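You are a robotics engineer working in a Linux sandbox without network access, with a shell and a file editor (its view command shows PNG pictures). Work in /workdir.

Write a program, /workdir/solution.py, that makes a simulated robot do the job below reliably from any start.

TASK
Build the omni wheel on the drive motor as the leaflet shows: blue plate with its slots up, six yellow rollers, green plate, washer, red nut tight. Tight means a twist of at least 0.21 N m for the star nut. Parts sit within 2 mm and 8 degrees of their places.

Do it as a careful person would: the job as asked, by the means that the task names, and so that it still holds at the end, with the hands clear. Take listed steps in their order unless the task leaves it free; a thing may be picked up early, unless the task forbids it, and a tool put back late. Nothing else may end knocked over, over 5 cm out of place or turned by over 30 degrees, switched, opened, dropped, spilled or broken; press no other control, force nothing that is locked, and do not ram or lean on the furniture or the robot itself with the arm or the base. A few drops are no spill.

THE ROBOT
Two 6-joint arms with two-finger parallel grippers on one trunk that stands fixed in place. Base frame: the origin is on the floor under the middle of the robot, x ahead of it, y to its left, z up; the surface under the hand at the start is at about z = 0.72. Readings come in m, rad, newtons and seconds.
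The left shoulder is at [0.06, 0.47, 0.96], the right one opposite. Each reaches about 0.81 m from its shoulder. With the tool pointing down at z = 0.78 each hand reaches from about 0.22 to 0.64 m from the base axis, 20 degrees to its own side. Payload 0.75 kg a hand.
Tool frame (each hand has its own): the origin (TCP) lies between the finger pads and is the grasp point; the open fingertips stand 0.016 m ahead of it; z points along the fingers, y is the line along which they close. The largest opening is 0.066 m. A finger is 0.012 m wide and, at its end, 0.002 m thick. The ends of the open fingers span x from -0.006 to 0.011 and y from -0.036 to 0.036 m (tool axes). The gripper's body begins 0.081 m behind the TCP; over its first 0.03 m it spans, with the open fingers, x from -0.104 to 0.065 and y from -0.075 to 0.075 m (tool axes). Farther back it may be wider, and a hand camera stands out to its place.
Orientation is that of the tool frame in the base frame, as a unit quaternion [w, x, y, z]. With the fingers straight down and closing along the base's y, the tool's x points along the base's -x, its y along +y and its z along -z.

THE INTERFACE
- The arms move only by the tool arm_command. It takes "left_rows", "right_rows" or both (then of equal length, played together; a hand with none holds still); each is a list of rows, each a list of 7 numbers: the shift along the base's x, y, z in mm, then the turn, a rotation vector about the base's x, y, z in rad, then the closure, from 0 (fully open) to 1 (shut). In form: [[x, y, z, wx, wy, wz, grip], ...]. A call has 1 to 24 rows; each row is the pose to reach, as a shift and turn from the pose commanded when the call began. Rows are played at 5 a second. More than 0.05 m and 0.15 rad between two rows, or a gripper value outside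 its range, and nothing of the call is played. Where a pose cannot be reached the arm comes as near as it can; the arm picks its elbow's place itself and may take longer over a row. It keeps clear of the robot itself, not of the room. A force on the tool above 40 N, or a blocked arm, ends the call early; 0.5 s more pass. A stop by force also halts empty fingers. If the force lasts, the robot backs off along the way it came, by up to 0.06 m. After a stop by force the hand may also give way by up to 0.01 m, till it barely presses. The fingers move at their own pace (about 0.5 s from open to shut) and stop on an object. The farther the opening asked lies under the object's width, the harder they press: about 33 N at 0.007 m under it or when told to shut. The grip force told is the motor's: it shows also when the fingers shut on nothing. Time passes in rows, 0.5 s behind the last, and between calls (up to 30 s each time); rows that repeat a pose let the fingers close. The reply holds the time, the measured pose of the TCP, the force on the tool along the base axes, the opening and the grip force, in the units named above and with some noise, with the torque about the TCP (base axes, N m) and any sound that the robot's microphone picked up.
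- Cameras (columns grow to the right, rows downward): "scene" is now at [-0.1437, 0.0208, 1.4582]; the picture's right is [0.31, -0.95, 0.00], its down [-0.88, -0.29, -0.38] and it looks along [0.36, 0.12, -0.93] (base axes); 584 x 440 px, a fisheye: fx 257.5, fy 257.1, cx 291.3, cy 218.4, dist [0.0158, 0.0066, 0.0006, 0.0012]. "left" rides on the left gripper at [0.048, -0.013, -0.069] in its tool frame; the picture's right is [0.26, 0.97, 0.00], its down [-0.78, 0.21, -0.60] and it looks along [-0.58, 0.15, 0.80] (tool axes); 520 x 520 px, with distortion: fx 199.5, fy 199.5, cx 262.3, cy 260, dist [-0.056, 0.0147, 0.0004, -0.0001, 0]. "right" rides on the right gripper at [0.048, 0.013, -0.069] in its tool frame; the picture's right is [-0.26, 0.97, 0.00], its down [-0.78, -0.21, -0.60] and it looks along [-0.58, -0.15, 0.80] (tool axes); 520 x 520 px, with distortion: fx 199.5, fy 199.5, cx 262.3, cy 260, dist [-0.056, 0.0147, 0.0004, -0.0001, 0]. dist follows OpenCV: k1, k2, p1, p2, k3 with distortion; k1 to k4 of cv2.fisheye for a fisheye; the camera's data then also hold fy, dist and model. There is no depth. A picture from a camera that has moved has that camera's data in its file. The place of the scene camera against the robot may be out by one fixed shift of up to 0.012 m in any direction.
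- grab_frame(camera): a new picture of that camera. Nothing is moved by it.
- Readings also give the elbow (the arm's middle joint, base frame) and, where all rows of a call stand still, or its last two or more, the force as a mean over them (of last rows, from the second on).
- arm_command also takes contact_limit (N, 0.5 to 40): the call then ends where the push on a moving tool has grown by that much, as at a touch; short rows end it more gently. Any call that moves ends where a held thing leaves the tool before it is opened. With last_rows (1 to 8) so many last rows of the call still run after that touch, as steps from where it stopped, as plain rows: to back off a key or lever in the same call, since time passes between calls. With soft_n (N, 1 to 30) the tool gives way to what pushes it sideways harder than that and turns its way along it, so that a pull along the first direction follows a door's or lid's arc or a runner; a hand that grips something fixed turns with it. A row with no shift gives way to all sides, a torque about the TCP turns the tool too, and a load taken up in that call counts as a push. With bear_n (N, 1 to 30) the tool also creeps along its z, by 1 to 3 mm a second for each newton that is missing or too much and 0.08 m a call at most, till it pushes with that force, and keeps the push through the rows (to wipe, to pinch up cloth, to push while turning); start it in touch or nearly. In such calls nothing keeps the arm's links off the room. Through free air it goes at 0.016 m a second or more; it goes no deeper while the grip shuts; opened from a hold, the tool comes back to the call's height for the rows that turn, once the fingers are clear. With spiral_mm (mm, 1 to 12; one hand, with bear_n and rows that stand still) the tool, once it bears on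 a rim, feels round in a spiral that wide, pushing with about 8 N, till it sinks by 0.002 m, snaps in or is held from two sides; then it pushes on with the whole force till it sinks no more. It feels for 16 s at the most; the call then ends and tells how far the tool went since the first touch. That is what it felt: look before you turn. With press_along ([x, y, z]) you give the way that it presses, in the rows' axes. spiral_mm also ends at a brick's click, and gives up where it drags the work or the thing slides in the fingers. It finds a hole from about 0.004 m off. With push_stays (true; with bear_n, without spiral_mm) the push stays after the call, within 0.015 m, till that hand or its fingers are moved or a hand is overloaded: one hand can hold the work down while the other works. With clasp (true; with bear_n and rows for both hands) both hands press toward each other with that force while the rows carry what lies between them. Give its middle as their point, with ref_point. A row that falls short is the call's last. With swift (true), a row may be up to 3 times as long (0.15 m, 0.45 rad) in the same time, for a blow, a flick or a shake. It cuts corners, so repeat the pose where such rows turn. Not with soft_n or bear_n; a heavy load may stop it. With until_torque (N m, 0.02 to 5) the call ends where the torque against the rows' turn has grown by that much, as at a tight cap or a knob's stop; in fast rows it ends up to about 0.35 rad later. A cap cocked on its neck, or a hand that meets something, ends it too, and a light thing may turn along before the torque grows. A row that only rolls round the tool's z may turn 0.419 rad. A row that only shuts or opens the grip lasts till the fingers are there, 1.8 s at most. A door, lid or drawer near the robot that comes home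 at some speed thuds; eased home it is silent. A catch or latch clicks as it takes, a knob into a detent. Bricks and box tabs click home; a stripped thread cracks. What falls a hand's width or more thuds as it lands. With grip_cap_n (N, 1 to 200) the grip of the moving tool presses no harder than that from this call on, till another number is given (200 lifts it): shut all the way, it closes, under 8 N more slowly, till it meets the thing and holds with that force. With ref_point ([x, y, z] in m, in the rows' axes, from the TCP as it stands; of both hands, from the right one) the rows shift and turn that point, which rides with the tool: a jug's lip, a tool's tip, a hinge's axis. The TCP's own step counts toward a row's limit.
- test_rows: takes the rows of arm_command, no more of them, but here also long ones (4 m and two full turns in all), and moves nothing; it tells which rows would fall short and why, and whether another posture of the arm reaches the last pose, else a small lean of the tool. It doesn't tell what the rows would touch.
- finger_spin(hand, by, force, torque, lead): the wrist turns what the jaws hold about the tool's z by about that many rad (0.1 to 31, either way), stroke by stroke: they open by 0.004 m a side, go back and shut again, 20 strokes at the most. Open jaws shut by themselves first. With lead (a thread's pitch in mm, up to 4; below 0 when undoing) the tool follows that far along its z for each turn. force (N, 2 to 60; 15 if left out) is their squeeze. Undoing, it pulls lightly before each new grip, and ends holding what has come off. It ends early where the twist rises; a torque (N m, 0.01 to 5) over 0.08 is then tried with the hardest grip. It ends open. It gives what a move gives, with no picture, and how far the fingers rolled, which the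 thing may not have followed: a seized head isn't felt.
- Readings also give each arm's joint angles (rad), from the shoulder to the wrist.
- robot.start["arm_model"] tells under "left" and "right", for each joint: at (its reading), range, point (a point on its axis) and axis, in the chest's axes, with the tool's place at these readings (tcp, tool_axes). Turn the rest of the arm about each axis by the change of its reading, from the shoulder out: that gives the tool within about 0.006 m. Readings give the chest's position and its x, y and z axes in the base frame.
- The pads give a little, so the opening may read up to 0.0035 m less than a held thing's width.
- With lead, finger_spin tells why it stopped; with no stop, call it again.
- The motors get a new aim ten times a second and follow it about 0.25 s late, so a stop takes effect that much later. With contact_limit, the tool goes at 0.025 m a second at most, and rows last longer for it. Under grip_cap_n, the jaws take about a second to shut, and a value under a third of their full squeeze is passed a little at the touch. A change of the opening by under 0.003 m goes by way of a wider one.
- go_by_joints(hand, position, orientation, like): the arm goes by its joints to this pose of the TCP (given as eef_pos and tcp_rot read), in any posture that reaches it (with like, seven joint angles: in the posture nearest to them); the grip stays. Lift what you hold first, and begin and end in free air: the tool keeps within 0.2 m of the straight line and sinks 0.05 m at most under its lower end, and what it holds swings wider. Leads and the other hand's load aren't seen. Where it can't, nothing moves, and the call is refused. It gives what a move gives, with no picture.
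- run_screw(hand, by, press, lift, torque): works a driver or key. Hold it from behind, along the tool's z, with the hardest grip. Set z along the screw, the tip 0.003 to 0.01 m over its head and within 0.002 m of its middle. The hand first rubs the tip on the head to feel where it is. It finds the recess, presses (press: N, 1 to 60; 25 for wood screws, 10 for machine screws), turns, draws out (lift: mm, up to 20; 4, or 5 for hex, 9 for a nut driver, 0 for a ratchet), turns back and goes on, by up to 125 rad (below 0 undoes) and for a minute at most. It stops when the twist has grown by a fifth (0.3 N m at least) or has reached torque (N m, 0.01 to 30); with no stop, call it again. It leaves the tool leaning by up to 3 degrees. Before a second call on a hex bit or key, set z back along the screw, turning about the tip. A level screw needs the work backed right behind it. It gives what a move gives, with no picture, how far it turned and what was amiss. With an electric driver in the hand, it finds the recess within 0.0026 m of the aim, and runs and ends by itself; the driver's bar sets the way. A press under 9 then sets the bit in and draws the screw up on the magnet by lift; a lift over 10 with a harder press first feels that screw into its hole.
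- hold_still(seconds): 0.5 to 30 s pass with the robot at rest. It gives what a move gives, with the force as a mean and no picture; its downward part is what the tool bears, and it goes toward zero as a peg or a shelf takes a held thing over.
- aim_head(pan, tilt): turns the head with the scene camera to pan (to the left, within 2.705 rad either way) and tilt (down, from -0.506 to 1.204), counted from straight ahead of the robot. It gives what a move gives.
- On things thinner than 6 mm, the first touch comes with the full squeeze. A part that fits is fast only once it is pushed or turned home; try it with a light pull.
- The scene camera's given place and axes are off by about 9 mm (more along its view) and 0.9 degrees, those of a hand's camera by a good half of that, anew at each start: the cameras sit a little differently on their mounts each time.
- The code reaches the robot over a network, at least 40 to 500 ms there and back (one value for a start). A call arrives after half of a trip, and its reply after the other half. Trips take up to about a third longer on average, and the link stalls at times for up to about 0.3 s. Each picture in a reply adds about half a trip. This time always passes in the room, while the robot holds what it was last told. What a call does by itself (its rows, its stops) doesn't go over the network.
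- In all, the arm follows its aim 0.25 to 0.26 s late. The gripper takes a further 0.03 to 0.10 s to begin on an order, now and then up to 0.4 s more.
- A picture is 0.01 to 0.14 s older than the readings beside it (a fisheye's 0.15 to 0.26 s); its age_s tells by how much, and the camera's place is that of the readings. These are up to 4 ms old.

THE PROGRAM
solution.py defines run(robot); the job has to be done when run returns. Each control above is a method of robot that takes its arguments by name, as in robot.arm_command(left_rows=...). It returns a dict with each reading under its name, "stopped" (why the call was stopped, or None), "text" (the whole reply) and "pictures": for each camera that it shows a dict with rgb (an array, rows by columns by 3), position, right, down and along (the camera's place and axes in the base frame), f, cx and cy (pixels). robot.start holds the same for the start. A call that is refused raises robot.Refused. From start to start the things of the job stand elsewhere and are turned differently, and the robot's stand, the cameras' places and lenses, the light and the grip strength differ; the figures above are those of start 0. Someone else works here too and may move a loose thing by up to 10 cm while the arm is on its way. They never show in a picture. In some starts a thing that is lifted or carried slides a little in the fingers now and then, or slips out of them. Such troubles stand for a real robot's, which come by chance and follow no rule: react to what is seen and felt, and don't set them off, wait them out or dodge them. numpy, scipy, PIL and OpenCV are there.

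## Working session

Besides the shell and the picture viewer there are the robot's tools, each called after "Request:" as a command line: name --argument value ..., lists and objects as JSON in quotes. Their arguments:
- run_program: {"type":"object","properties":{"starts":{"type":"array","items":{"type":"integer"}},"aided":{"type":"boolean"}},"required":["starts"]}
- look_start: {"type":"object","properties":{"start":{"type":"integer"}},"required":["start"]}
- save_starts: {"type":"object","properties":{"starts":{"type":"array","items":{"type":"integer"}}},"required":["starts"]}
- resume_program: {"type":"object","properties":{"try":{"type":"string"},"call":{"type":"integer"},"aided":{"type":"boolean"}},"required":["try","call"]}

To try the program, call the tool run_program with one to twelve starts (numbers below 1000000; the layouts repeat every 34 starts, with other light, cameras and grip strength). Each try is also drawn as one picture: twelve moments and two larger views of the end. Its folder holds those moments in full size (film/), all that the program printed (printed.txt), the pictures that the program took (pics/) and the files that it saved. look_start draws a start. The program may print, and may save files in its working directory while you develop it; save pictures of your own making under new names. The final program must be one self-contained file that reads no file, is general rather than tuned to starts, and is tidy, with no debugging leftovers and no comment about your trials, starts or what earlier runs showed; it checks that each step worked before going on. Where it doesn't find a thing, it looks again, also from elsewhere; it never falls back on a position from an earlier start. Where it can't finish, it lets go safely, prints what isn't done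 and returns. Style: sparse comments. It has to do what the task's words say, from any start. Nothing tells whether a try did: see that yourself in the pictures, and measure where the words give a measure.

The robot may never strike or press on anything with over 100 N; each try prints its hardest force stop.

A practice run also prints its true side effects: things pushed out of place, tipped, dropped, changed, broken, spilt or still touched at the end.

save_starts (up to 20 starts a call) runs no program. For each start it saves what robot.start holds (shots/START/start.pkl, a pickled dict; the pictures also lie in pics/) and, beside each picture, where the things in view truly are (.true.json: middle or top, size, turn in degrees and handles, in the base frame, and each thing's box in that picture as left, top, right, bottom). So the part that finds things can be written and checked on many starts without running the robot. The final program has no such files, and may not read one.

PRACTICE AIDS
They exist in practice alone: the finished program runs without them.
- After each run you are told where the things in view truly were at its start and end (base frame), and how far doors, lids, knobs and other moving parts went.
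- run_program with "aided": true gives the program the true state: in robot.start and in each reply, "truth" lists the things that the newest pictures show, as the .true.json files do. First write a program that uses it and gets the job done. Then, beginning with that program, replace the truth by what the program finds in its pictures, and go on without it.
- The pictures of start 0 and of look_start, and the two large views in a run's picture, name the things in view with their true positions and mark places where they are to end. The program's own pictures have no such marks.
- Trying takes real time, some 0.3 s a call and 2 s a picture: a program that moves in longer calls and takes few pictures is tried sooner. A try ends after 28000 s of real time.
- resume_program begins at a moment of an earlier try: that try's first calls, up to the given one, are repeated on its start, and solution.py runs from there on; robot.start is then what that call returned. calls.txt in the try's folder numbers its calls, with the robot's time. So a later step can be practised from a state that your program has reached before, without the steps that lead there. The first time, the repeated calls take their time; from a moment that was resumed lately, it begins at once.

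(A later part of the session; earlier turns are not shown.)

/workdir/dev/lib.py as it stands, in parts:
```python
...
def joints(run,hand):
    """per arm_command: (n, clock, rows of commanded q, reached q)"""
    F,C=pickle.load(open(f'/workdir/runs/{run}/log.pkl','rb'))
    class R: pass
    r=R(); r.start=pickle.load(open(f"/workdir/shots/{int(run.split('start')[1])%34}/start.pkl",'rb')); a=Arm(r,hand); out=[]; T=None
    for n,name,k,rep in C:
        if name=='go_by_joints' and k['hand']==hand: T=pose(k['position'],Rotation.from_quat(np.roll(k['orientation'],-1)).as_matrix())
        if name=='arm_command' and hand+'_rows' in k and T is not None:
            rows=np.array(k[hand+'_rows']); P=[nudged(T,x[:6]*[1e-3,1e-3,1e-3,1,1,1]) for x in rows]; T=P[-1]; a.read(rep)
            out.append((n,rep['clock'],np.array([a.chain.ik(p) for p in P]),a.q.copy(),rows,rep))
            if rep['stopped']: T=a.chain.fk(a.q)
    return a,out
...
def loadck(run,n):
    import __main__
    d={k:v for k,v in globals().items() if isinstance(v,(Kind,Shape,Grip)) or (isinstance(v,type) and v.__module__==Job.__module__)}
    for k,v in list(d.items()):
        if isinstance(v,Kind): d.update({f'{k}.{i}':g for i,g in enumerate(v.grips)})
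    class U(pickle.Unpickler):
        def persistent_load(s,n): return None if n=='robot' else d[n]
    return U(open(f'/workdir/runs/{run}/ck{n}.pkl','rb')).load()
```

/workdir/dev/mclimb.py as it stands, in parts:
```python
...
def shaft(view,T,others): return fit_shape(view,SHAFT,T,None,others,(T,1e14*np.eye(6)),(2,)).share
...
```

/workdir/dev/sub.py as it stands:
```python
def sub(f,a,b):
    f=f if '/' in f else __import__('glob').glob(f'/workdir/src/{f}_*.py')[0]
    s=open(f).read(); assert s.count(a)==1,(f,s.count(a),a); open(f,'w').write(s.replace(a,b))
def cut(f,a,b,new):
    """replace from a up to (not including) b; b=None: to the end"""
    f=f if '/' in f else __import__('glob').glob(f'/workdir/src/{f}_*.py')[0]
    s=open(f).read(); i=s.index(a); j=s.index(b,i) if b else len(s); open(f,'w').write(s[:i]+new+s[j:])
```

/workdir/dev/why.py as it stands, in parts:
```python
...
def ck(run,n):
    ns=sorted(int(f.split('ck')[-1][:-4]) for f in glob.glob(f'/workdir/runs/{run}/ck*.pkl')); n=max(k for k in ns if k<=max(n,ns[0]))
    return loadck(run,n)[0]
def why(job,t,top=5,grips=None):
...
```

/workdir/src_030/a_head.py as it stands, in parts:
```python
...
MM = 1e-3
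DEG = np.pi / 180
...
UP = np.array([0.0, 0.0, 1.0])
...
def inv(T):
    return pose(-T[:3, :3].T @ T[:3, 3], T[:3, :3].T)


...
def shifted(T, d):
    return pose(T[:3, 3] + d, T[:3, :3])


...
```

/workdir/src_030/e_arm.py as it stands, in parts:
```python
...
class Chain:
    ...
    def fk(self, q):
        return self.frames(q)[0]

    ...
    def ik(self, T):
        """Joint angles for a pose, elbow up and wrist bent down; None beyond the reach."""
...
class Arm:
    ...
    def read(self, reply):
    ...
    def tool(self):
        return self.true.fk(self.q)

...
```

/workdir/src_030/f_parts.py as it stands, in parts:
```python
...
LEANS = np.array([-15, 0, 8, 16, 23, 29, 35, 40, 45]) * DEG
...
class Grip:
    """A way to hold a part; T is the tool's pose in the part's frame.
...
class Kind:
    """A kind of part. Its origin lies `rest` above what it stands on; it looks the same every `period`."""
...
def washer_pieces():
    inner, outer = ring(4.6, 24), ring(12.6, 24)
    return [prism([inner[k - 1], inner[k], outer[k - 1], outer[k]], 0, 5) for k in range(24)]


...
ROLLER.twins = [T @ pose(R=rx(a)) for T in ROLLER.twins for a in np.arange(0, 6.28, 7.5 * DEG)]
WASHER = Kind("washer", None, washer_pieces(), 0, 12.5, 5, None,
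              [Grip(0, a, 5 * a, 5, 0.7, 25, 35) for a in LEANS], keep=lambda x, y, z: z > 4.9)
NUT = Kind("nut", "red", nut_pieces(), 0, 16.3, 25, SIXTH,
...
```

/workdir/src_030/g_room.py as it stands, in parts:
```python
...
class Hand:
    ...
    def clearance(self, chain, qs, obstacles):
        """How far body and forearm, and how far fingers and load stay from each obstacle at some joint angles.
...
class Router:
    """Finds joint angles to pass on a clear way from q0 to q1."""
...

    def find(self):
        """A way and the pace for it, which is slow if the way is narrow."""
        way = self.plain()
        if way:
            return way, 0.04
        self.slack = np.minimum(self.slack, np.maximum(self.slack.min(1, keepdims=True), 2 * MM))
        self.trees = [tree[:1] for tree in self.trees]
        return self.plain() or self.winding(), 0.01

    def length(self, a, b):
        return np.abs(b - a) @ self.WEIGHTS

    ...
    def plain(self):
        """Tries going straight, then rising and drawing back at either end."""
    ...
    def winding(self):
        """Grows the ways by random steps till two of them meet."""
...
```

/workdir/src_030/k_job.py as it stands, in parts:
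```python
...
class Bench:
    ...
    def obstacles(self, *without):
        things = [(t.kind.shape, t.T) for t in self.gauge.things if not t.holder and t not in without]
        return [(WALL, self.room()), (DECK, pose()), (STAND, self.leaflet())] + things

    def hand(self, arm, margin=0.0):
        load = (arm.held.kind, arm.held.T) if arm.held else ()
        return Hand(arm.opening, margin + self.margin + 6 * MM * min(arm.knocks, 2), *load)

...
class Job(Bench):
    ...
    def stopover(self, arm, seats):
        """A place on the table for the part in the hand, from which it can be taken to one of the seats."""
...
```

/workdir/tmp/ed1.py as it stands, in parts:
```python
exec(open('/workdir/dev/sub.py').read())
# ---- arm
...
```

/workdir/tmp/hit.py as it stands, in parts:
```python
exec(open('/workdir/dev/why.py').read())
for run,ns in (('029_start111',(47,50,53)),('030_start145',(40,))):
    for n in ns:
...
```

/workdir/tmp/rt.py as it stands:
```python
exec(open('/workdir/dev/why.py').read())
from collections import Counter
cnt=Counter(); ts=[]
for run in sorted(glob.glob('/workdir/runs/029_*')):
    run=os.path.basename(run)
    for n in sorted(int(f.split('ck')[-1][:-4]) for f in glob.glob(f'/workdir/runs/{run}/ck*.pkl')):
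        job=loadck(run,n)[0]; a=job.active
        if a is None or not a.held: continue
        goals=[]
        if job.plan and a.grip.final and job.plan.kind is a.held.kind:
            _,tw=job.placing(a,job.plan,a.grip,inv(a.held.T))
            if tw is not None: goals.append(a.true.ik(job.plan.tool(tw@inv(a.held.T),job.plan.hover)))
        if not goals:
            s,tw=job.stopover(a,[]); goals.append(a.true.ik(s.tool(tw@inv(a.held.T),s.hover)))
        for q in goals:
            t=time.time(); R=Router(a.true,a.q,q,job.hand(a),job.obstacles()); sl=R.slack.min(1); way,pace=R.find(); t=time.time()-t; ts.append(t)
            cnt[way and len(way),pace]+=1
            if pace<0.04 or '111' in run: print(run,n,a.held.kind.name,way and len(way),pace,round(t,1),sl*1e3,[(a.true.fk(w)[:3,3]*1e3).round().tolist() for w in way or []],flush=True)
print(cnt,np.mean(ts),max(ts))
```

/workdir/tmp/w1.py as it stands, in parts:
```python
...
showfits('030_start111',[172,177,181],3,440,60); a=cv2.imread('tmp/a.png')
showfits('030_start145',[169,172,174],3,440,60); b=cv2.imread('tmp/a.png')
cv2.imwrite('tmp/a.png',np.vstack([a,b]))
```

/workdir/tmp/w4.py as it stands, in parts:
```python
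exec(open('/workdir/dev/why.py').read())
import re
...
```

```bash
cd /workdir && cat > tmp/ed.py <<'E'
exec(open('/workdir/dev/sub.py').read())
sub('f','''WASHER = Kind("washer", None, washer_pieces(), 0, 12.5, 5, None,
              [Grip(0, a, 5 * a, 5, 0.7, 25, 35) for a in LEANS]''','''# In a hand that leans far, the washer is seen too nearly edge-on to be aimed at the shaft.
WASHER = Kind("washer", None, washer_pieces(), 0, 12.5, 5, None,
              [Grip(0, a, 5 * a, 5, 0.7, 25, 35, a < 25 * DEG) for a in LEANS]''')
E
python3 tmp/ed.py; cat > tmp/rt2.py <<'E'
exec(open('/workdir/dev/why.py').read())
def case(run,n,call):
    F,C=pickle.load(open(f'/workdir/runs/{run}/log.pkl','rb'))
    job=ck(run,n); a=job.active; a.read([r for c,_,_,r in C if c==call][0]); a.knocks=0
    s,tw=job.stopover(a,[]); q=a.true.ik(s.tool(tw@inv(a.held.T),s.hover))
    return job,a,q
def show(job,a,way):
    obs=job.obstacles(); names=['wall','deck','stand']+[x.kind.name for x in job.gauge.things if not x.holder]
    for p,q in zip(way,way[1:]):
        for qq in np.linspace(p,q,7):
            w,f,_=job.hand(a).clearance(a.true,[qq],obs); c=np.minimum(w,f)[0]
            print('   ',(a.true.fk(qq)[:3,3]*1e3).round(),qq.round(2),*[f'{n} {x*1e3:.1f}' for n,x in zip(names,c) if x<0.025])
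        print()
if __name__=='__main__':
  for c in (('030_start145',40,37),('029_start111',47,44)):
    job,a,q=case(*c)
    R=Router(a.true,a.q,q,job.hand(a),job.obstacles()); print(R.slack*1e3); way,pace=R.find(); print(pace); show(job,a,way[:2])
    print('up'); show(job,a,[a.q,a.true.ik(shifted(a.tool(),0.07*UP))])
E
python3 tmp/rt2.py 2>/dev/null
```

```text
[[14.0432 16.      3.721  14.1869 16.     -2.003 ]
 [16.     16.     16.     16.     16.      6.3019]]
0.01
    [536. 165. 772.] [-0.57  0.91  1.09 -0.04  0.99  1.57] wall 16.0 stand 5.7 motor 16.2
    [509. 133. 798.] [-0.64  0.85  1.12 -0.04  1.02  1.06] motor 20.5
    [479. 105. 823.] [-0.71  0.79  1.15 -0.05  1.05  0.54]
    [446.  81. 848.] [-0.78  0.72  1.18 -0.05  1.08  0.03]
    [412.  60. 873.] [-0.85  0.66  1.21 -0.06  1.1  -0.49]
    [375.  43. 897.] [-0.92  0.6   1.24 -0.06  1.13 -1.  ]
    [338.  30. 920.] [-0.99  0.53  1.27 -0.07  1.16 -1.51]

up
    [536. 165. 772.] [-0.57  0.91  1.09 -0.04  0.99  1.57] wall 16.0 stand 5.7 motor 16.2
    [536. 164. 783.] [-0.57  0.89  1.08 -0.04  1.02  1.57] wall 13.4 stand 6.1 motor 21.6
    [537. 164. 795.] [-0.57  0.88  1.08 -0.04  1.04  1.57] wall 13.1 stand 6.3
    [537. 164. 807.] [-0.57  0.86  1.07 -0.04  1.07  1.57] wall 11.2 stand 6.3
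    [537. 164. 818.] [-0.57  0.84  1.06 -0.04  1.09  1.57] wall 11.3 stand 6.3
    [536. 164. 830.] [-0.57  0.82  1.05 -0.04  1.12  1.57] wall 11.7 stand 6.1
    [536. 165. 842.] [-0.57  0.81  1.05 -0.04  1.14  1.57] wall 12.2 stand 5.7

[[16.     16.     -0.3958 11.3818 16.     -4.6193]
 [16.     16.     16.     16.     16.      6.3019]]
0.01
    [529. 167. 770.] [-0.57  0.88  1.16 -0.03  0.94  1.56] wall 24.3 stand 1.6 motor 13.4
    [527. 158. 781.] [-0.59  0.87  1.14 -0.03  0.97  1.54] wall 24.6 stand 10.0 motor 11.6
    [525. 150. 793.] [-0.6   0.86  1.11 -0.03  1.    1.53] wall 24.7 stand 18.3 motor 14.4
    [522. 142. 804.] [-0.61  0.85  1.09 -0.03  1.04  1.51]
    [520. 134. 816.] [-0.63  0.85  1.06 -0.02  1.07  1.5 ]
    [516. 127. 828.] [-0.64  0.84  1.04 -0.02  1.1   1.48]
    [513. 119. 840.] [-0.66  0.83  1.01 -0.02  1.14  1.47]

up
    [529. 167. 770.] [-0.57  0.88  1.16 -0.03  0.94  1.56] wall 24.3 stand 1.6 motor 13.4
    [529. 166. 781.] [-0.57  0.86  1.16 -0.03  0.96  1.56] wall 22.2 stand 1.9 motor 17.4
    [530. 166. 793.] [-0.57  0.84  1.15 -0.03  0.98  1.56] wall 20.9 stand 2.1
    [530. 166. 805.] [-0.57  0.82  1.14 -0.03  1.01  1.56] wall 19.7 stand 2.2
    [530. 166. 816.] [-0.57  0.81  1.14 -0.03  1.03  1.56] wall 19.8 stand 2.2
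    [529. 166. 828.] [-0.57  0.79  1.13 -0.03  1.06  1.56] wall 20.1 stand 1.9
    [529. 167. 840.] [-0.57  0.77  1.12 -0.03  1.08  1.56] wall 20.7 stand 1.6
```

```bash
cd /workdir && cat > tmp/ed.py <<'E'
exec(open('/workdir/dev/sub.py').read())
cut('g','    def find(self):','    def length(self','''    def find(self):
        """A way and the pace for it. Wide ways are tried first; narrow ones are taken slowly."""
        for pace in (0.04, 0.02, 0.01, 0.01, 0.01, 0.01):
            self.trees = [tree[:1] for tree in self.trees]
            way = self.plain()
            if way:
                return way, pace
            self.slack = np.minimum(self.slack, np.maximum(self.slack - 3 * MM, 2 * MM))
        return self.winding(), 0.01

''')
E
python3 tmp/ed.py; sed -i "s/np.linspace(p,q,7)/np.linspace(p,q,12)/; /print('up')/d" tmp/rt2.py;  python3 tmp/rt2.py 2>/dev/null; python3 tmp/rt.py 2>/dev/null; sed -n 1,60p dev/hard2.py
```

```text
[[14.0432 16.      3.721  14.1869 16.     -2.003 ]
 [16.     16.     16.     16.     16.      6.3019]]
0.02
    [536. 165. 772.] [-0.57  0.91  1.09 -0.04  0.99  1.57] wall 16.0 stand 5.7 motor 16.2
    [536. 165. 774.] [-0.57  0.91  1.09 -0.04  1.    1.57] wall 16.0 stand 5.7 motor 16.2
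    [536. 165. 776.] [-0.57  0.9   1.09 -0.04  1.    1.57] wall 16.0 stand 5.8 motor 16.5
    [536. 165. 778.] [-0.57  0.9   1.09 -0.04  1.01  1.57] wall 15.4 stand 5.8 motor 18.1
    [536. 165. 781.] [-0.57  0.9   1.09 -0.04  1.01  1.57] wall 13.9 stand 5.8 motor 19.7
    [536. 165. 783.] [-0.57  0.89  1.09 -0.04  1.01  1.57] wall 13.9 stand 5.8 motor 21.3
    [536. 165. 785.] [-0.57  0.89  1.09 -0.04  1.02  1.57] wall 13.9 stand 5.8 motor 22.9
    [536. 165. 788.] [-0.57  0.89  1.09 -0.04  1.02  1.57] wall 13.9 stand 5.8 motor 24.5
    [536. 165. 790.] [-0.57  0.88  1.08 -0.04  1.03  1.57] wall 13.9 stand 5.8
    [536. 165. 792.] [-0.57  0.88  1.08 -0.04  1.03  1.57] wall 13.9 stand 5.8
    [536. 165. 794.] [-0.57  0.87  1.08 -0.04  1.04  1.57] wall 13.9 stand 5.7
    [536. 165. 797.] [-0.57  0.87  1.08 -0.04  1.04  1.57] wall 14.0 stand 5.7

[[16.     16.     -0.3958 11.3818 16.     -4.6193]
 [16.     16.     16.     16.     16.      6.3019]]
0.02
    [529. 167. 770.] [-0.57  0.88  1.16 -0.03  0.94  1.56] wall 24.3 stand 1.6 motor 13.4
    [528. 162. 776.] [-0.58  0.88  1.15 -0.03  0.95  1.55] wall 23.7 stand 6.2 motor 10.5
    [527. 157. 782.] [-0.59  0.87  1.14 -0.03  0.97  1.54] wall 24.8 stand 10.8 motor 11.8
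    [526. 153. 789.] [-0.59  0.87  1.12 -0.03  0.99  1.53] stand 15.3 motor 13.2
    [525. 148. 795.] [-0.6   0.86  1.11 -0.03  1.01  1.52] stand 19.8 motor 16.5
    [523. 144. 801.] [-0.61  0.86  1.1  -0.03  1.03  1.52] stand 24.2 motor 22.8
    [522. 140. 808.] [-0.62  0.85  1.08 -0.03  1.05  1.51]
    [520. 136. 814.] [-0.63  0.85  1.07 -0.02  1.06  1.5 ]
    [518. 131. 820.] [-0.63  0.84  1.05 -0.02  1.08  1.49]
    [517. 127. 827.] [-0.64  0.84  1.04 -0.02  1.1   1.48]
    [515. 123. 833.] [-0.65  0.83  1.03 -0.02  1.12  1.47]
    [513. 119. 840.] [-0.66  0.83  1.01 -0.02  1.14  1.47]

029_start104 215 roller 4 0.02 1.2 [-0.8397 16.    ] [[555.0, -77.0, 776.0], [355.0, -77.0, 801.0], [379.0, 4.0, 865.0], [406.0, 45.0, 865.0]]
029_start111 47 roller 3 0.04 0.1 [-31.4004   6.3019] [[512.0, 202.0, 765.0], [512.0, 202.0, 835.0], [334.0, 33.0, 780.0]]
029_start111 50 roller 4 0.04 0.3 [-34.3351   0.0786] [[504.0, 224.0, 766.0], [488.0, 176.0, 836.0], [302.0, 59.0, 806.0], [302.0, 59.0, 781.0]]
029_start111 53 roller 3 0.04 0.1 [-48.8939   0.3019] [[476.0, 239.0, 763.0], [334.0, 218.0, 805.0], [334.0, 218.0, 780.0]]
029_start111 82 blue plate 3 0.04 0.0 [10.9859  2.8499] [[428.0, 15.0, 790.0], [444.0, 171.0, 944.0], [444.0, 171.0, 874.0]]
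Counter({(3, 0.04): 97, (4, 0.04): 20, (2, 0.04): 19, (4, 0.02): 1, (5, 0.04): 1}) 0.0860869124315787 1.2020337581634521
exec(open('/workdir/dev/plan.py').read().split("if __name__")[0])
ROLLER.grips=[ROLLER.grips[0]]+[Grip(d*DEG,a*DEG,4*np.tan(a*DEG),10.5,-3,21,28+abs(d)/10,False) for a in (0,12,23,33,42,50) for d in (0,-15,15,-30,30)]
NUT.grips=[Grip(d*DEG,a*DEG,4*np.tan(a*DEG),25,17,27.5,41,False) for a in (40,45,50,54) for d in (0,-15,15,30)]
for n in map(int,sys.argv[1:]):
    job=FakeJob.__new__(FakeJob); job.__init__(n); M=job.motor.T
    for t in job.loose:
        if (t.T-M)[0,3]<0.03 or t.kind not in (ROLLER,NUT) or abs((t.T-M)[1,3])>0.05: continue
        print(n,t.kind.name,((t.T-M)[:3,3]*1e3).round(),round(heading(t.T[:3,0])/DEG))
        rows=[]
        for a in job.arms:
            for gi,g in enumerate(t.kind.grips):
                hand=Hand(g.opening); obs=job.obstacles(t)
                for w in t.kind.twins:
                    T=t.T@w@g.T; lean=np.arccos(np.clip(-T[2,2],-1,1))
                    if lean>1.0: continue
                    q=a.true.ik(T); e=a.chain.ease(q)
                    if e<-0.02: continue
                    q2=a.true.ik(shifted(T,HOVER*UP)); e2=a.chain.ease(q2)
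                    if e2<0: continue
                    body,tips=hand.lowest(T)
                    cl=[(min(*[c.min() for c in hand.clearance(a.true,[q,q2],[o])[:2]]),k) for k,o in enumerate(obs)]
                    c,k=min(cl); nm=['wall','deck','stand','motor'][k] if k<4 else 'part'
                    rows.append((min(c*15,e,(tips-TABLE)*100+0.05,(body-TABLE-0.012)*20),f"{a.name[0]}{gi} (a{(gi-1)//5},d{(gi-1)%5}) lean {lean/DEG:.0f} ease {e:.2f}/{e2:.2f} clear {c*1e3:.1f} {nm} tips {(tips-TABLE)*1e3:.1f} body {(body-TABLE)*1e3:.0f} q {q.round(2)}"))
        for r in sorted(rows,reverse=True)[:3]: print('      ',r[1])
```

```bash
cd /workdir && cat dev/plan.py; cat dev/par.sh
```

```text
"""planner dry run on the true layouts: python3 dev/plan.py 0 1 2 ..."""
exec(open('/workdir/dev/lib.py').read())
import traceback
def layout(s):
    T={}
    for f in glob.glob(f'/workdir/shots/{s}/pics/*.true.json'):
        for k,v in truth(json.load(open(f))).items():
            for t in v:
                if all(np.linalg.norm(np.subtract(t['centre'],u['centre']))>0.005 for u in T.get(k,[])): T.setdefault(k,[]).append(t)
    h=T['roller holder'][0]['centre']; l=T.get('wheel leaflet',[dict(centre=[h[0]+.186,h[1]+.105],yaw=-90)])[0]
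    m=np.round((np.array(l['centre'][:2])-[0.087,0.288]-[0,0.015])/0.05)*0.05+[0,0.015]
    return T,pose([*m,TABLE]),pose([*l['centre'][:2],TABLE],rz((l['yaw']+90)*DEG))
NAMES={'slotted plate':(BLUE,4),'wheel roller':(ROLLER,0),'cover plate':(GREEN,-8),'thick washer':(WASHER,-2.5),'star nut':(NUT,-12)}
class FakeArm(Arm):
    def follow(s,path,free=True,settle=0,**o): s.q=s.sent=path[-1]
    def slide(s,goal,point,lax=0,free=True): s.q=s.angles(shifted(s.tool(),goal-apply(s.tool(),point)))
    def jaws(s,w,**o): s.opening=w or s.want
    def rest(s): pass
class FakeJob(Job):
    def __init__(s,n):
        seed,n=divmod(n,100)
        class R: Refused=ZeroDivisionError
        R.start=pickle.load(open(f'/workdir/shots/{n}/start.pkl','rb')); Job.__init__(s,R)
        for a in s.arms: a.__class__=FakeArm; a.q=s.home(a)
        s.T,M,le=layout(n); s.motor=Thing(MOTOR,M); s.beside=inv(s.room())@le; s.gauge.expect(s.motor,[1]*6)
        s.gauge.track=s.gauge.measure=lambda *a,**k:True; s.look_behind=None; s.gauge.in_sight=lambda *a:1; s.gauge.level=lambda *a:1
        for arm in s.arms:
            for d,sw in ((0.15,0.0),(0.11,0.8),(0.11,-0.8)): s.look_at(arm,M[:3,3]+0.06*UP,d,sw)
        s.margin=0; rng=np.random.default_rng(seed); off=rng.normal(size=3)*[.004,.004,.001]*(seed>0)
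        for a in s.arms: a.true.offset=rng.normal(size=6)*Gauge.ERRORS[:6]*(seed>0); a.true.shoulder=a.true.shoulder+off
        for nm,(kind,dz) in NAMES.items():
            for t in s.T.get(nm,[]):
                th=Thing(kind,pose(t['centre']+dz*MM*UP,rz((t['yaw']+rng.normal()*2*(seed>0))*DEG))); s.gauge.expect(th,[1]*6); s.loose.append(th)
        s.first=[(t.T[:3,3],t.kind.radius) for t in s.loose]
        s.head_picture=lambda:None
        while len(s.lying(ROLLER))<6:
            th=Thing(ROLLER,pose(next(s.free_spots(ROLLER,s.arms[:1]))+0.0105*UP,rz(1.0))); s.gauge.expect(th,[1]*6); s.loose.append(th)
    def picture(s,arm): return None
    def check_rollers(s,c): pass
    def tighten(s): s.sweep(s.seats[-1].part); s.tight=True
    def search(s,seats):
        kind=seats[0].kind
        if not s.lying(kind): raise Hopeless('lost')
    def squeeze(s,arm,kind,grip): arm.opening=grip.width
def bare_table(view,room):
    step=4*MM; x,y=np.meshgrid(np.arange(*TABLE_X,step),np.arange(*TABLE_Y,step)); X=apply(room,np.dstack([x,y,0*x])); bare=np.ones(x.shape,bool)
    for nm in ('roller holder','plate holder'):
        t=job.T[nm][0]; P=apply(inv(pose(t['centre'],rz(t['yaw']*DEG))),X); bare&=(np.abs(P[...,:2])>np.array(t['size'][:2])/2+0.004).any(-1)
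    for p,r in job.first: bare&=np.linalg.norm((X-p)[...,:2],axis=-1)>r
    return X.reshape(-1,3),step*ndimage.distance_transform_edt(np.pad(bare,1))[1:-1,1:-1].ravel()
def mmdeg(d): return 0
OUT=[]
def L(*a):
    if a[0]=='plan': OUT.append(f"{a[2].kind.name[0]}{a[1][0].upper()}{a[3]}"+'*'*(a[4]=='aside'))
    if a[0]=='shadow' and a[3]>6: OUT.append(f"<{a[1].kind.name[0]} {a[2]:.0f}/{a[3]:.0f}>")
    if a[0]=='pinch': OUT.append(f'p{a[1][0]}{a[2]}')
    if a[0]=='strokes': OUT.append('S%.1f %s %d %.0f %.0f'%a[1:])
    if a[0]=='stopover': OUT.append(f"[{a[1]:.0f},{a[2]}]")
    if a[0]=='choose' and np.min(a[1])>999: OUT.append(str([((t.T[:3,3]-job.motor.T[:3,3])*1e3).round().tolist()+[round(heading(t.T[:3,0])/DEG)] for t in job.loose if (t.T-job.motor.T)[0,3]>0]))
    if a[0]=='trouble' and 'anew' not in str(a[1]) and '!'+str(a[1]) not in OUT[-2:]: OUT.append('!'+str(a[1]))
if __name__=='__main__' and sys.argv[0].endswith('plan.py'):
  for n in map(int,sys.argv[1:]):
    OUT.clear(); t0=time.time(); job=FakeJob.__new__(FakeJob)
    try:
        job.__init__(n)
        job.assemble()
    except Hopeless as e: OUT.append('HOPELESS '+str(e))
    except Exception as e: OUT.append(traceback.format_exc()[-500:])
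    print(n,job.motor.T[:2,3],' '.join(OUT),round(time.time()-t0),flush=True)
# dev/par.sh script : run over all layouts on 2 cores
cd /workdir; (python3 $1 $(seq 0 2 33) > tmp/p0.txt 2>&1 &  python3 $1 $(seq 1 2 33) > tmp/p1.txt 2>&1; wait); sort -n tmp/p0.txt tmp/p1.txt | cut -c1-400
```

```bash
cd /workdir; ls; ls runs | tail -20; wc -l src/*; cat dev/mk.sh; cat dev/par.sh
```

```text
__pycache__
dev
pics
runs
shots
solution.py
src
src_019
src_020
src_022
src_023
src_027
src_029
src_030
start0
tmp
027_start94
027_start97
027_start98
028_start98
029_start104
029_start111
029_start113
029_start115
029_start116
029_start122
029_start123
029_start125
029_start126
029_start132
029_start134
029_start135
030_start111
030_start116
030_start123
030_start145
    91 src/a_head.py
   107 src/b_view.py
    94 src/c_shape.py
   156 src/d_fit.py
   344 src/e_arm.py
   101 src/f_parts.py
   234 src/g_room.py
   259 src/h_gauge.py
   170 src/i_scene.py
   889 src/k_job.py
    11 src/z_run.py
  2456 total
# dev/mk.sh [exp.py|-] [runfolder call]
cd /workdir; cat $(ls src/*.py | grep -v z_run) dev/xl.py > solution.py
if [ -n "$1" ] && [ "$1" != "-" ]; then cat $1 >> solution.py; fi
if [ -n "$2" ]; then python3 -c "
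import base64,zlib;print('_RESUME=($3,',base64.b64encode(zlib.compress(open('runs/$2/ck$3.pkl','rb').read())),')')" >> solution.py; else echo "_RESUME=None" >> solution.py; fi
python3 -m py_compile solution.py; date
# dev/par.sh script : run over all layouts on 2 cores
cd /workdir; (python3 $1 $(seq 0 2 33) > tmp/p0.txt 2>&1 &  python3 $1 $(seq 1 2 33) > tmp/p1.txt 2>&1; wait); sort -n tmp/p0.txt tmp/p1.txt | cut -c1-400
```

```bash
cd /workdir; cat src/g_room.py
```

```text
# ---------------------------------------------------------------- keeping clear

def lattice(xs, ys, zs, pad):
    return np.array([[x, y, z, pad] for x in xs for y in ys for z in zs]) * MM


def finger_points():
    rows = [lattice([25], [8, 26], [-51], 4)]
    for h in (0, 2, 4, 7, 10, 14, 18, 23, 29, 36, 44, 54, 66, 78):
        (x0, y0, _), *_, (x1, y1, _) = finger_section(min(h, 60))
        rows.append(lattice(np.linspace(x0, x1, 5), np.linspace(y0, y1, 2 + h // 20), [16.16 - h], 0.05 * h))
    return np.vstack(rows)


# Rows of x, y, z and a radius, in the tool's frame.
FINGER = finger_points()
GRIPPER = np.vstack([lattice([-13, 13], np.linspace(-67, 67, 11), [-86, -103], 12),
                     lattice([-35, -55], [-13, 13], [-108, -125], 14),
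                     lattice([-73, -93], [-13, 13], [-91, -115], 14),
                     lattice([35, 54], [-13, 13], [-74, -85], 14),
                     lattice([0], [0], [-135, -155, -178, -200], 42)])

LEAFLET_FACE = pose((-0.096, 0, 0), ry(0.505))
# The leaflet's stand counts from the table under its middle; wall, window sill and table count from the motor.
STAND = Shape([apply(LEAFLET_FACE, box((-3, -214, -20), (200, 214, 306)))], 1.0)
STAND_ROOM = Shape([apply(LEAFLET_FACE, box((-3, -230, -20), (200, 230, 320)))], 1.0)
WALL = Shape([box((193, -1500, -500), (600, 1500, 1500)), box((135, -275, 270), (300, 1500, 325))], 1.0)
# The robot's own deck and the feet of its arms, with the room that it keeps around them.
DECK = Shape([box((-500, -700, 0), (198, 700, 824))]
             + [lathe([(120, 800), (120, 910)], 12) + [0.06, y, 0] for y in (-0.47, 0.47)], 1.0)
TABLE_X, TABLE_Y = (-0.205, 0.195), (-0.38, 0.54)
SLAB = Shape([box((-2000, -2000, -300), (2000, 2000, 0))], 1.0)
CRUISE = 30 * MM


class Hand:
    """The hand as bunches of small balls in the tool's frame, with a part of some kind held at pose T."""

    def __init__(self, opening, margin=0.0, kind=None, T=None):
        one = FINGER + [0, opening / 2, 0, 0]
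        sets = [GRIPPER, one, one * [1, -1, 1, 1]]
        if kind:
            load = apply(T, kind.shape.points[::len(kind.shape.points) // 70])
            sets.append(np.c_[load, np.zeros(len(load))])
        bunches = [self.bunched(balls + [0, 0, 0, margin]) for balls in sets]
        self.balls = np.concatenate(bunches)
        self.body = np.arange(len(self.balls)) < len(bunches[0])
        self.middles = self.balls[..., :3].mean(1)
        self.radii = (np.linalg.norm(self.balls[..., :3] - self.middles[:, None], axis=-1) + self.balls[..., 3]).max(1)

    def bunched(self, balls):
        if len(balls) <= 24:
            return np.resize(balls, (1, 24, 4))
        balls = balls[np.argsort(balls[:, np.ptp(balls[:, :3], axis=0).argmax()])]
        return np.concatenate([self.bunched(half) for half in np.array_split(balls, 2)])

    def clearance(self, chain, qs, obstacles):
        """How far body and forearm, and how far fingers and load stay from each obstacle at some joint angles.

        The obstacles are pairs of shape and pose; 30 mm is as good as more."""
        frames = [chain.frames(q) for q in qs]
        tools = np.array([T for T, _, _ in frames])
        turns, places = tools[:, :3, :3].swapaxes(1, 2), tools[:, None, :3, 3]
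        fore = np.linspace(*np.array([joints[2:4] for _, _, joints in frames]).swapaxes(0, 1), 8, axis=1)
        middles = np.concatenate([self.middles @ turns + places, fore], 1)
        radii, count = np.r_[self.radii, np.full(8, 0.04)], len(self.radii)
        rooms = np.full((len(obstacles), *middles.shape[:2]), 0.03)
        for room, (shape, T) in zip(rooms, obstacles):
            i, j = np.nonzero(((middles - T[:3, 3]) ** 2).sum(-1) < (shape.size + 0.03 + radii) ** 2)
            if len(i):
                back = inv(T)
                far = shape.depth(apply(back, middles[i, j])) - radii[j]
                near = (far < 0.03) & (j < count)
                if near.any():
                    balls = self.balls[j[near]]
                    X = apply(back, balls[..., :3] @ turns[i[near]] + places[i[near]])
                    far[near] = (shape.depth(X.reshape(-1, 3)).reshape(-1, 24) - balls[..., 3]).min(1)
                room[i, j] = np.minimum(far, 0.03)
        body = np.r_[self.body, np.ones(8, bool)]
        return rooms[..., body].min(-1).T, rooms[..., ~body].min(-1).T, middles

    def lowest(self, T):
        """The height of the body's lowest point, and that of the fingers'."""
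        z = apply(T, self.balls[..., :3])[..., 2]
        return (z - self.balls[..., 3])[self.body].min(), z[~self.body].min()


class Router:
    """Finds joint angles to pass on a clear way from q0 to q1."""

    ROOM = 0.018
    WEIGHTS = np.array([60, 60, 40, 20, 20, 10])

    def __init__(self, chain, q0, q1, hand, obstacles):
        self.chain, self.hand = chain, hand
        self.obstacles = obstacles + [(SLAB, pose(UP * (TABLE + CRUISE)))]
        wide, fine, self.ends = hand.clearance(chain, [q0, q1], self.obstacles)
        self.slack = np.minimum(np.minimum(wide, fine), self.ROOM) - 2 * MM
        self.widening = 0.08
        # The ways found out of either end.
        self.trees = [[q0]], [[q1]]

    def find(self):
        """A way and the pace for it. Wide ways are tried first; narrow ones are taken slowly."""
        for pace in (0.04, 0.02, 0.01, 0.01, 0.01, 0.01):
            self.trees = [tree[:1] for tree in self.trees]
            way = self.plain()
            if way:
                return way, pace
            self.slack = np.minimum(self.slack, np.maximum(self.slack - 3 * MM, 2 * MM))
        return self.winding(), 0.01

    def length(self, a, b):
        return np.abs(b - a) @ self.WEIGHTS

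    def clear(self, a, b):
        qs = np.linspace(a, b, 2 + int(self.length(a, b)))
        for some in (qs[::-9], qs[1::3], qs[::3], qs[2::3]):
            if len(some):
                wide, fine, middles = self.hand.clearance(self.chain, some, self.obstacles)
                # Close to either end an obstacle may come as near as it is there.
                away = np.linalg.norm(middles[:, None] - self.ends, axis=-1).max(-1, keepdims=True)
                if (np.minimum(wide, fine) < np.minimum((self.slack + self.widening * away).min(1), self.ROOM)).any():
                    return False
        return True

    def plain(self):
        """Tries going straight, then rising and drawing back at either end."""
        rises, costs, tried = (0.0, 0.025, 0.07, 0.14), ([0.0], [0.0]), set()
        for back in (None, 0.0, 0.05, 0.11, 0.2):
            for tree, cost in zip(self.trees, costs) if back is not None else ():
                T = self.chain.fk(tree[0][0])
                sides = [unit((self.chain.shoulder - T[:3, 3]) * [1, 1, 0]), flat(np.pi), flat(-1.9)] if back else [UP]
                for d in (back * side + up * UP for up in rises[not back:] for side in sides):
                    q = self.chain.ik(shifted(T, d))
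                    if self.chain.ease(q) > 0:
                        way = next((way for way in tree[:1] + tree[:0:-1][:4] if self.clear(way[-1], q)), None)
                        if way:
                            tree.append(way + [q])
                            cost.append(np.linalg.norm(d) + 0.05 * len(way))
            for _, i, j in sorted((a + b, i, j) for i, a in enumerate(costs[0]) for j, b in enumerate(costs[1])):
                a, b = self.trees[0][i], self.trees[1][j]
                if (i, j) not in tried and self.clear(a[-1], b[-1]):
                    return a + b[::-1]
                tried.add((i, j))
        return None

    def winding(self):
        """Grows the ways by random steps till two of them meet."""
        self.widening, dice = 0.03, np.random.default_rng(0)
        for _ in range(2500):
            tree, other = sorted(self.trees, key=lambda tree: len(tree) * dice.random())
            way, aim = tree[int(len(tree) * dice.random() ** 0.5)], other[dice.integers(len(other))][-1]
            q = self.chain.ik(nudged(self.chain.fk(way[-1] + 0.25 * dice.random() * (aim - way[-1])),
                                     dice.normal(size=6) * np.repeat([0.012, 0.1], 3)))
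            if self.chain.ease(q) > 0.02 and self.clear(way[-1], q):
                tree.append(way + [q])
                near = min(other, key=lambda way: self.length(way[-1], q))
                if self.clear(q, near[-1]):
                    return self.straightened(tree[-1] + near[::-1] if tree is self.trees[0] else near + tree[-1][::-1])
        return None

    def straightened(self, way):
        if len(way) < 3:
            return way
        reach = next((i for i in range(len(way) - 1, 1, -1) if self.clear(way[0], way[i])), 1)
        return way[:1] + self.straightened(way[reach:])


def easiest(arm, poses, hand, obstacles, rise=0.0, most_lean=47 * DEG, bold=False):
    """The strain and the index of the least awkward of some poses of the tool, each reached from above.

    If bold, a joint may come close to its limit and a finger may brush something, at a high strain."""
    least, brush = (0.02, 4.5 * MM) if bold else (0.04, -0.3 * MM)
    ranked = []
    for i, T in enumerate(poses):
        lean = np.arccos(np.clip(-T[2, 2], -1, 1))
        ease = arm.chain.ease(arm.true.ik(T)) if lean < most_lean else 0
        if ease > least:
            ranked.append((2 * lean ** 2, ease, i))
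    best = (np.inf, None)
    for strain, ease, i in sorted(ranked, key=lambda r: r[0] + 0.35 / r[1]):
        if strain + 0.35 / ease + 0.4 >= best[0]:
            break
        body, tips = hand.lowest(poses[i])
        if tips < TABLE - 2.5 * MM:
            continue
        qs = [arm.true.ik(shifted(poses[i], s * rise * UP)) for s in ((0, 0.15, 0.45, 1) if rise else (0,))]
        ease = min(map(arm.chain.ease, qs))
        if ease < least:
            continue
        wide, fine, _ = hand.clearance(arm.true, qs, obstacles)
        # Boards and things not yet seen are lower than this.
        wide, fine = min(wide.min(), 3 * (body - TABLE - 0.017)), fine.min()
        if wide > 1 * MM and fine > -brush:
            strain += 0.012 / (wide + 0.002) + 0.002 / (max(fine, 0) + 0.001) + 6 * max(0.3 - fine / MM, 0)
            best = min(best, (strain + 0.35 / ease, i))
    return best


def pinch(arm, roller, obstacles, rise, start=None):
    """Searches all tilts of the hand for the most room to pinch a roller at pose roller, near start if that is given.

    Gives the room, the tool's pose and a start for the next search."""
    hand, dice = Hand(PINCH.opening), np.random.default_rng(0)

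    def tool(x):
        R = rz(x[0]) @ ry(-x[1]) @ rz(x[2]) @ DOWN
        return pose(roller[:3, 3] - R @ (TIP + [5 * MM * np.sin(x[3]), 0, -2 * MM]), R)

    def room(x):
        T = tool(x)
        qs = [arm.true.ik(shifted(T, s * rise * UP)) for s in (0, 0.4, 1)]
        body, tips = hand.lowest(T)
        least = min(0.2 * (min(map(arm.chain.ease, qs)) - 0.025), tips - TABLE + 3 * MM, body - TABLE - 0.017,
                    0.05 * (0.65 - abs(T[:3, 1] @ roller[:3, 0])))
        if least < -0.02:
            return least - 1
        wide, fine, _ = hand.clearance(arm.true, qs, obstacles)
        return min(least, wide.min(), fine.min() + 2 * MM)

    def climb(x, step):
        best = room(x)
        for k in range(250):
            y = x + dice.normal(size=4) * [1, 0.5, 1, 5] * step * 0.988 ** k
            best, x = max((best, x), (room(y), y), key=lambda b: b[0])
        return best, tool(x), x

    if start is not None:
        return climb(start, 0.04)
    toward = heading(roller[:3, 3] - arm.true.shoulder)
    starts = sorted(dice.uniform([toward - 1.3, 0, -3.2, -1], [toward + 1.3, 1, 3.2, 1], (1200, 4)), key=room)
    return max((climb(x, 0.15) for x in starts[-4:]), key=lambda b: b[0])
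```

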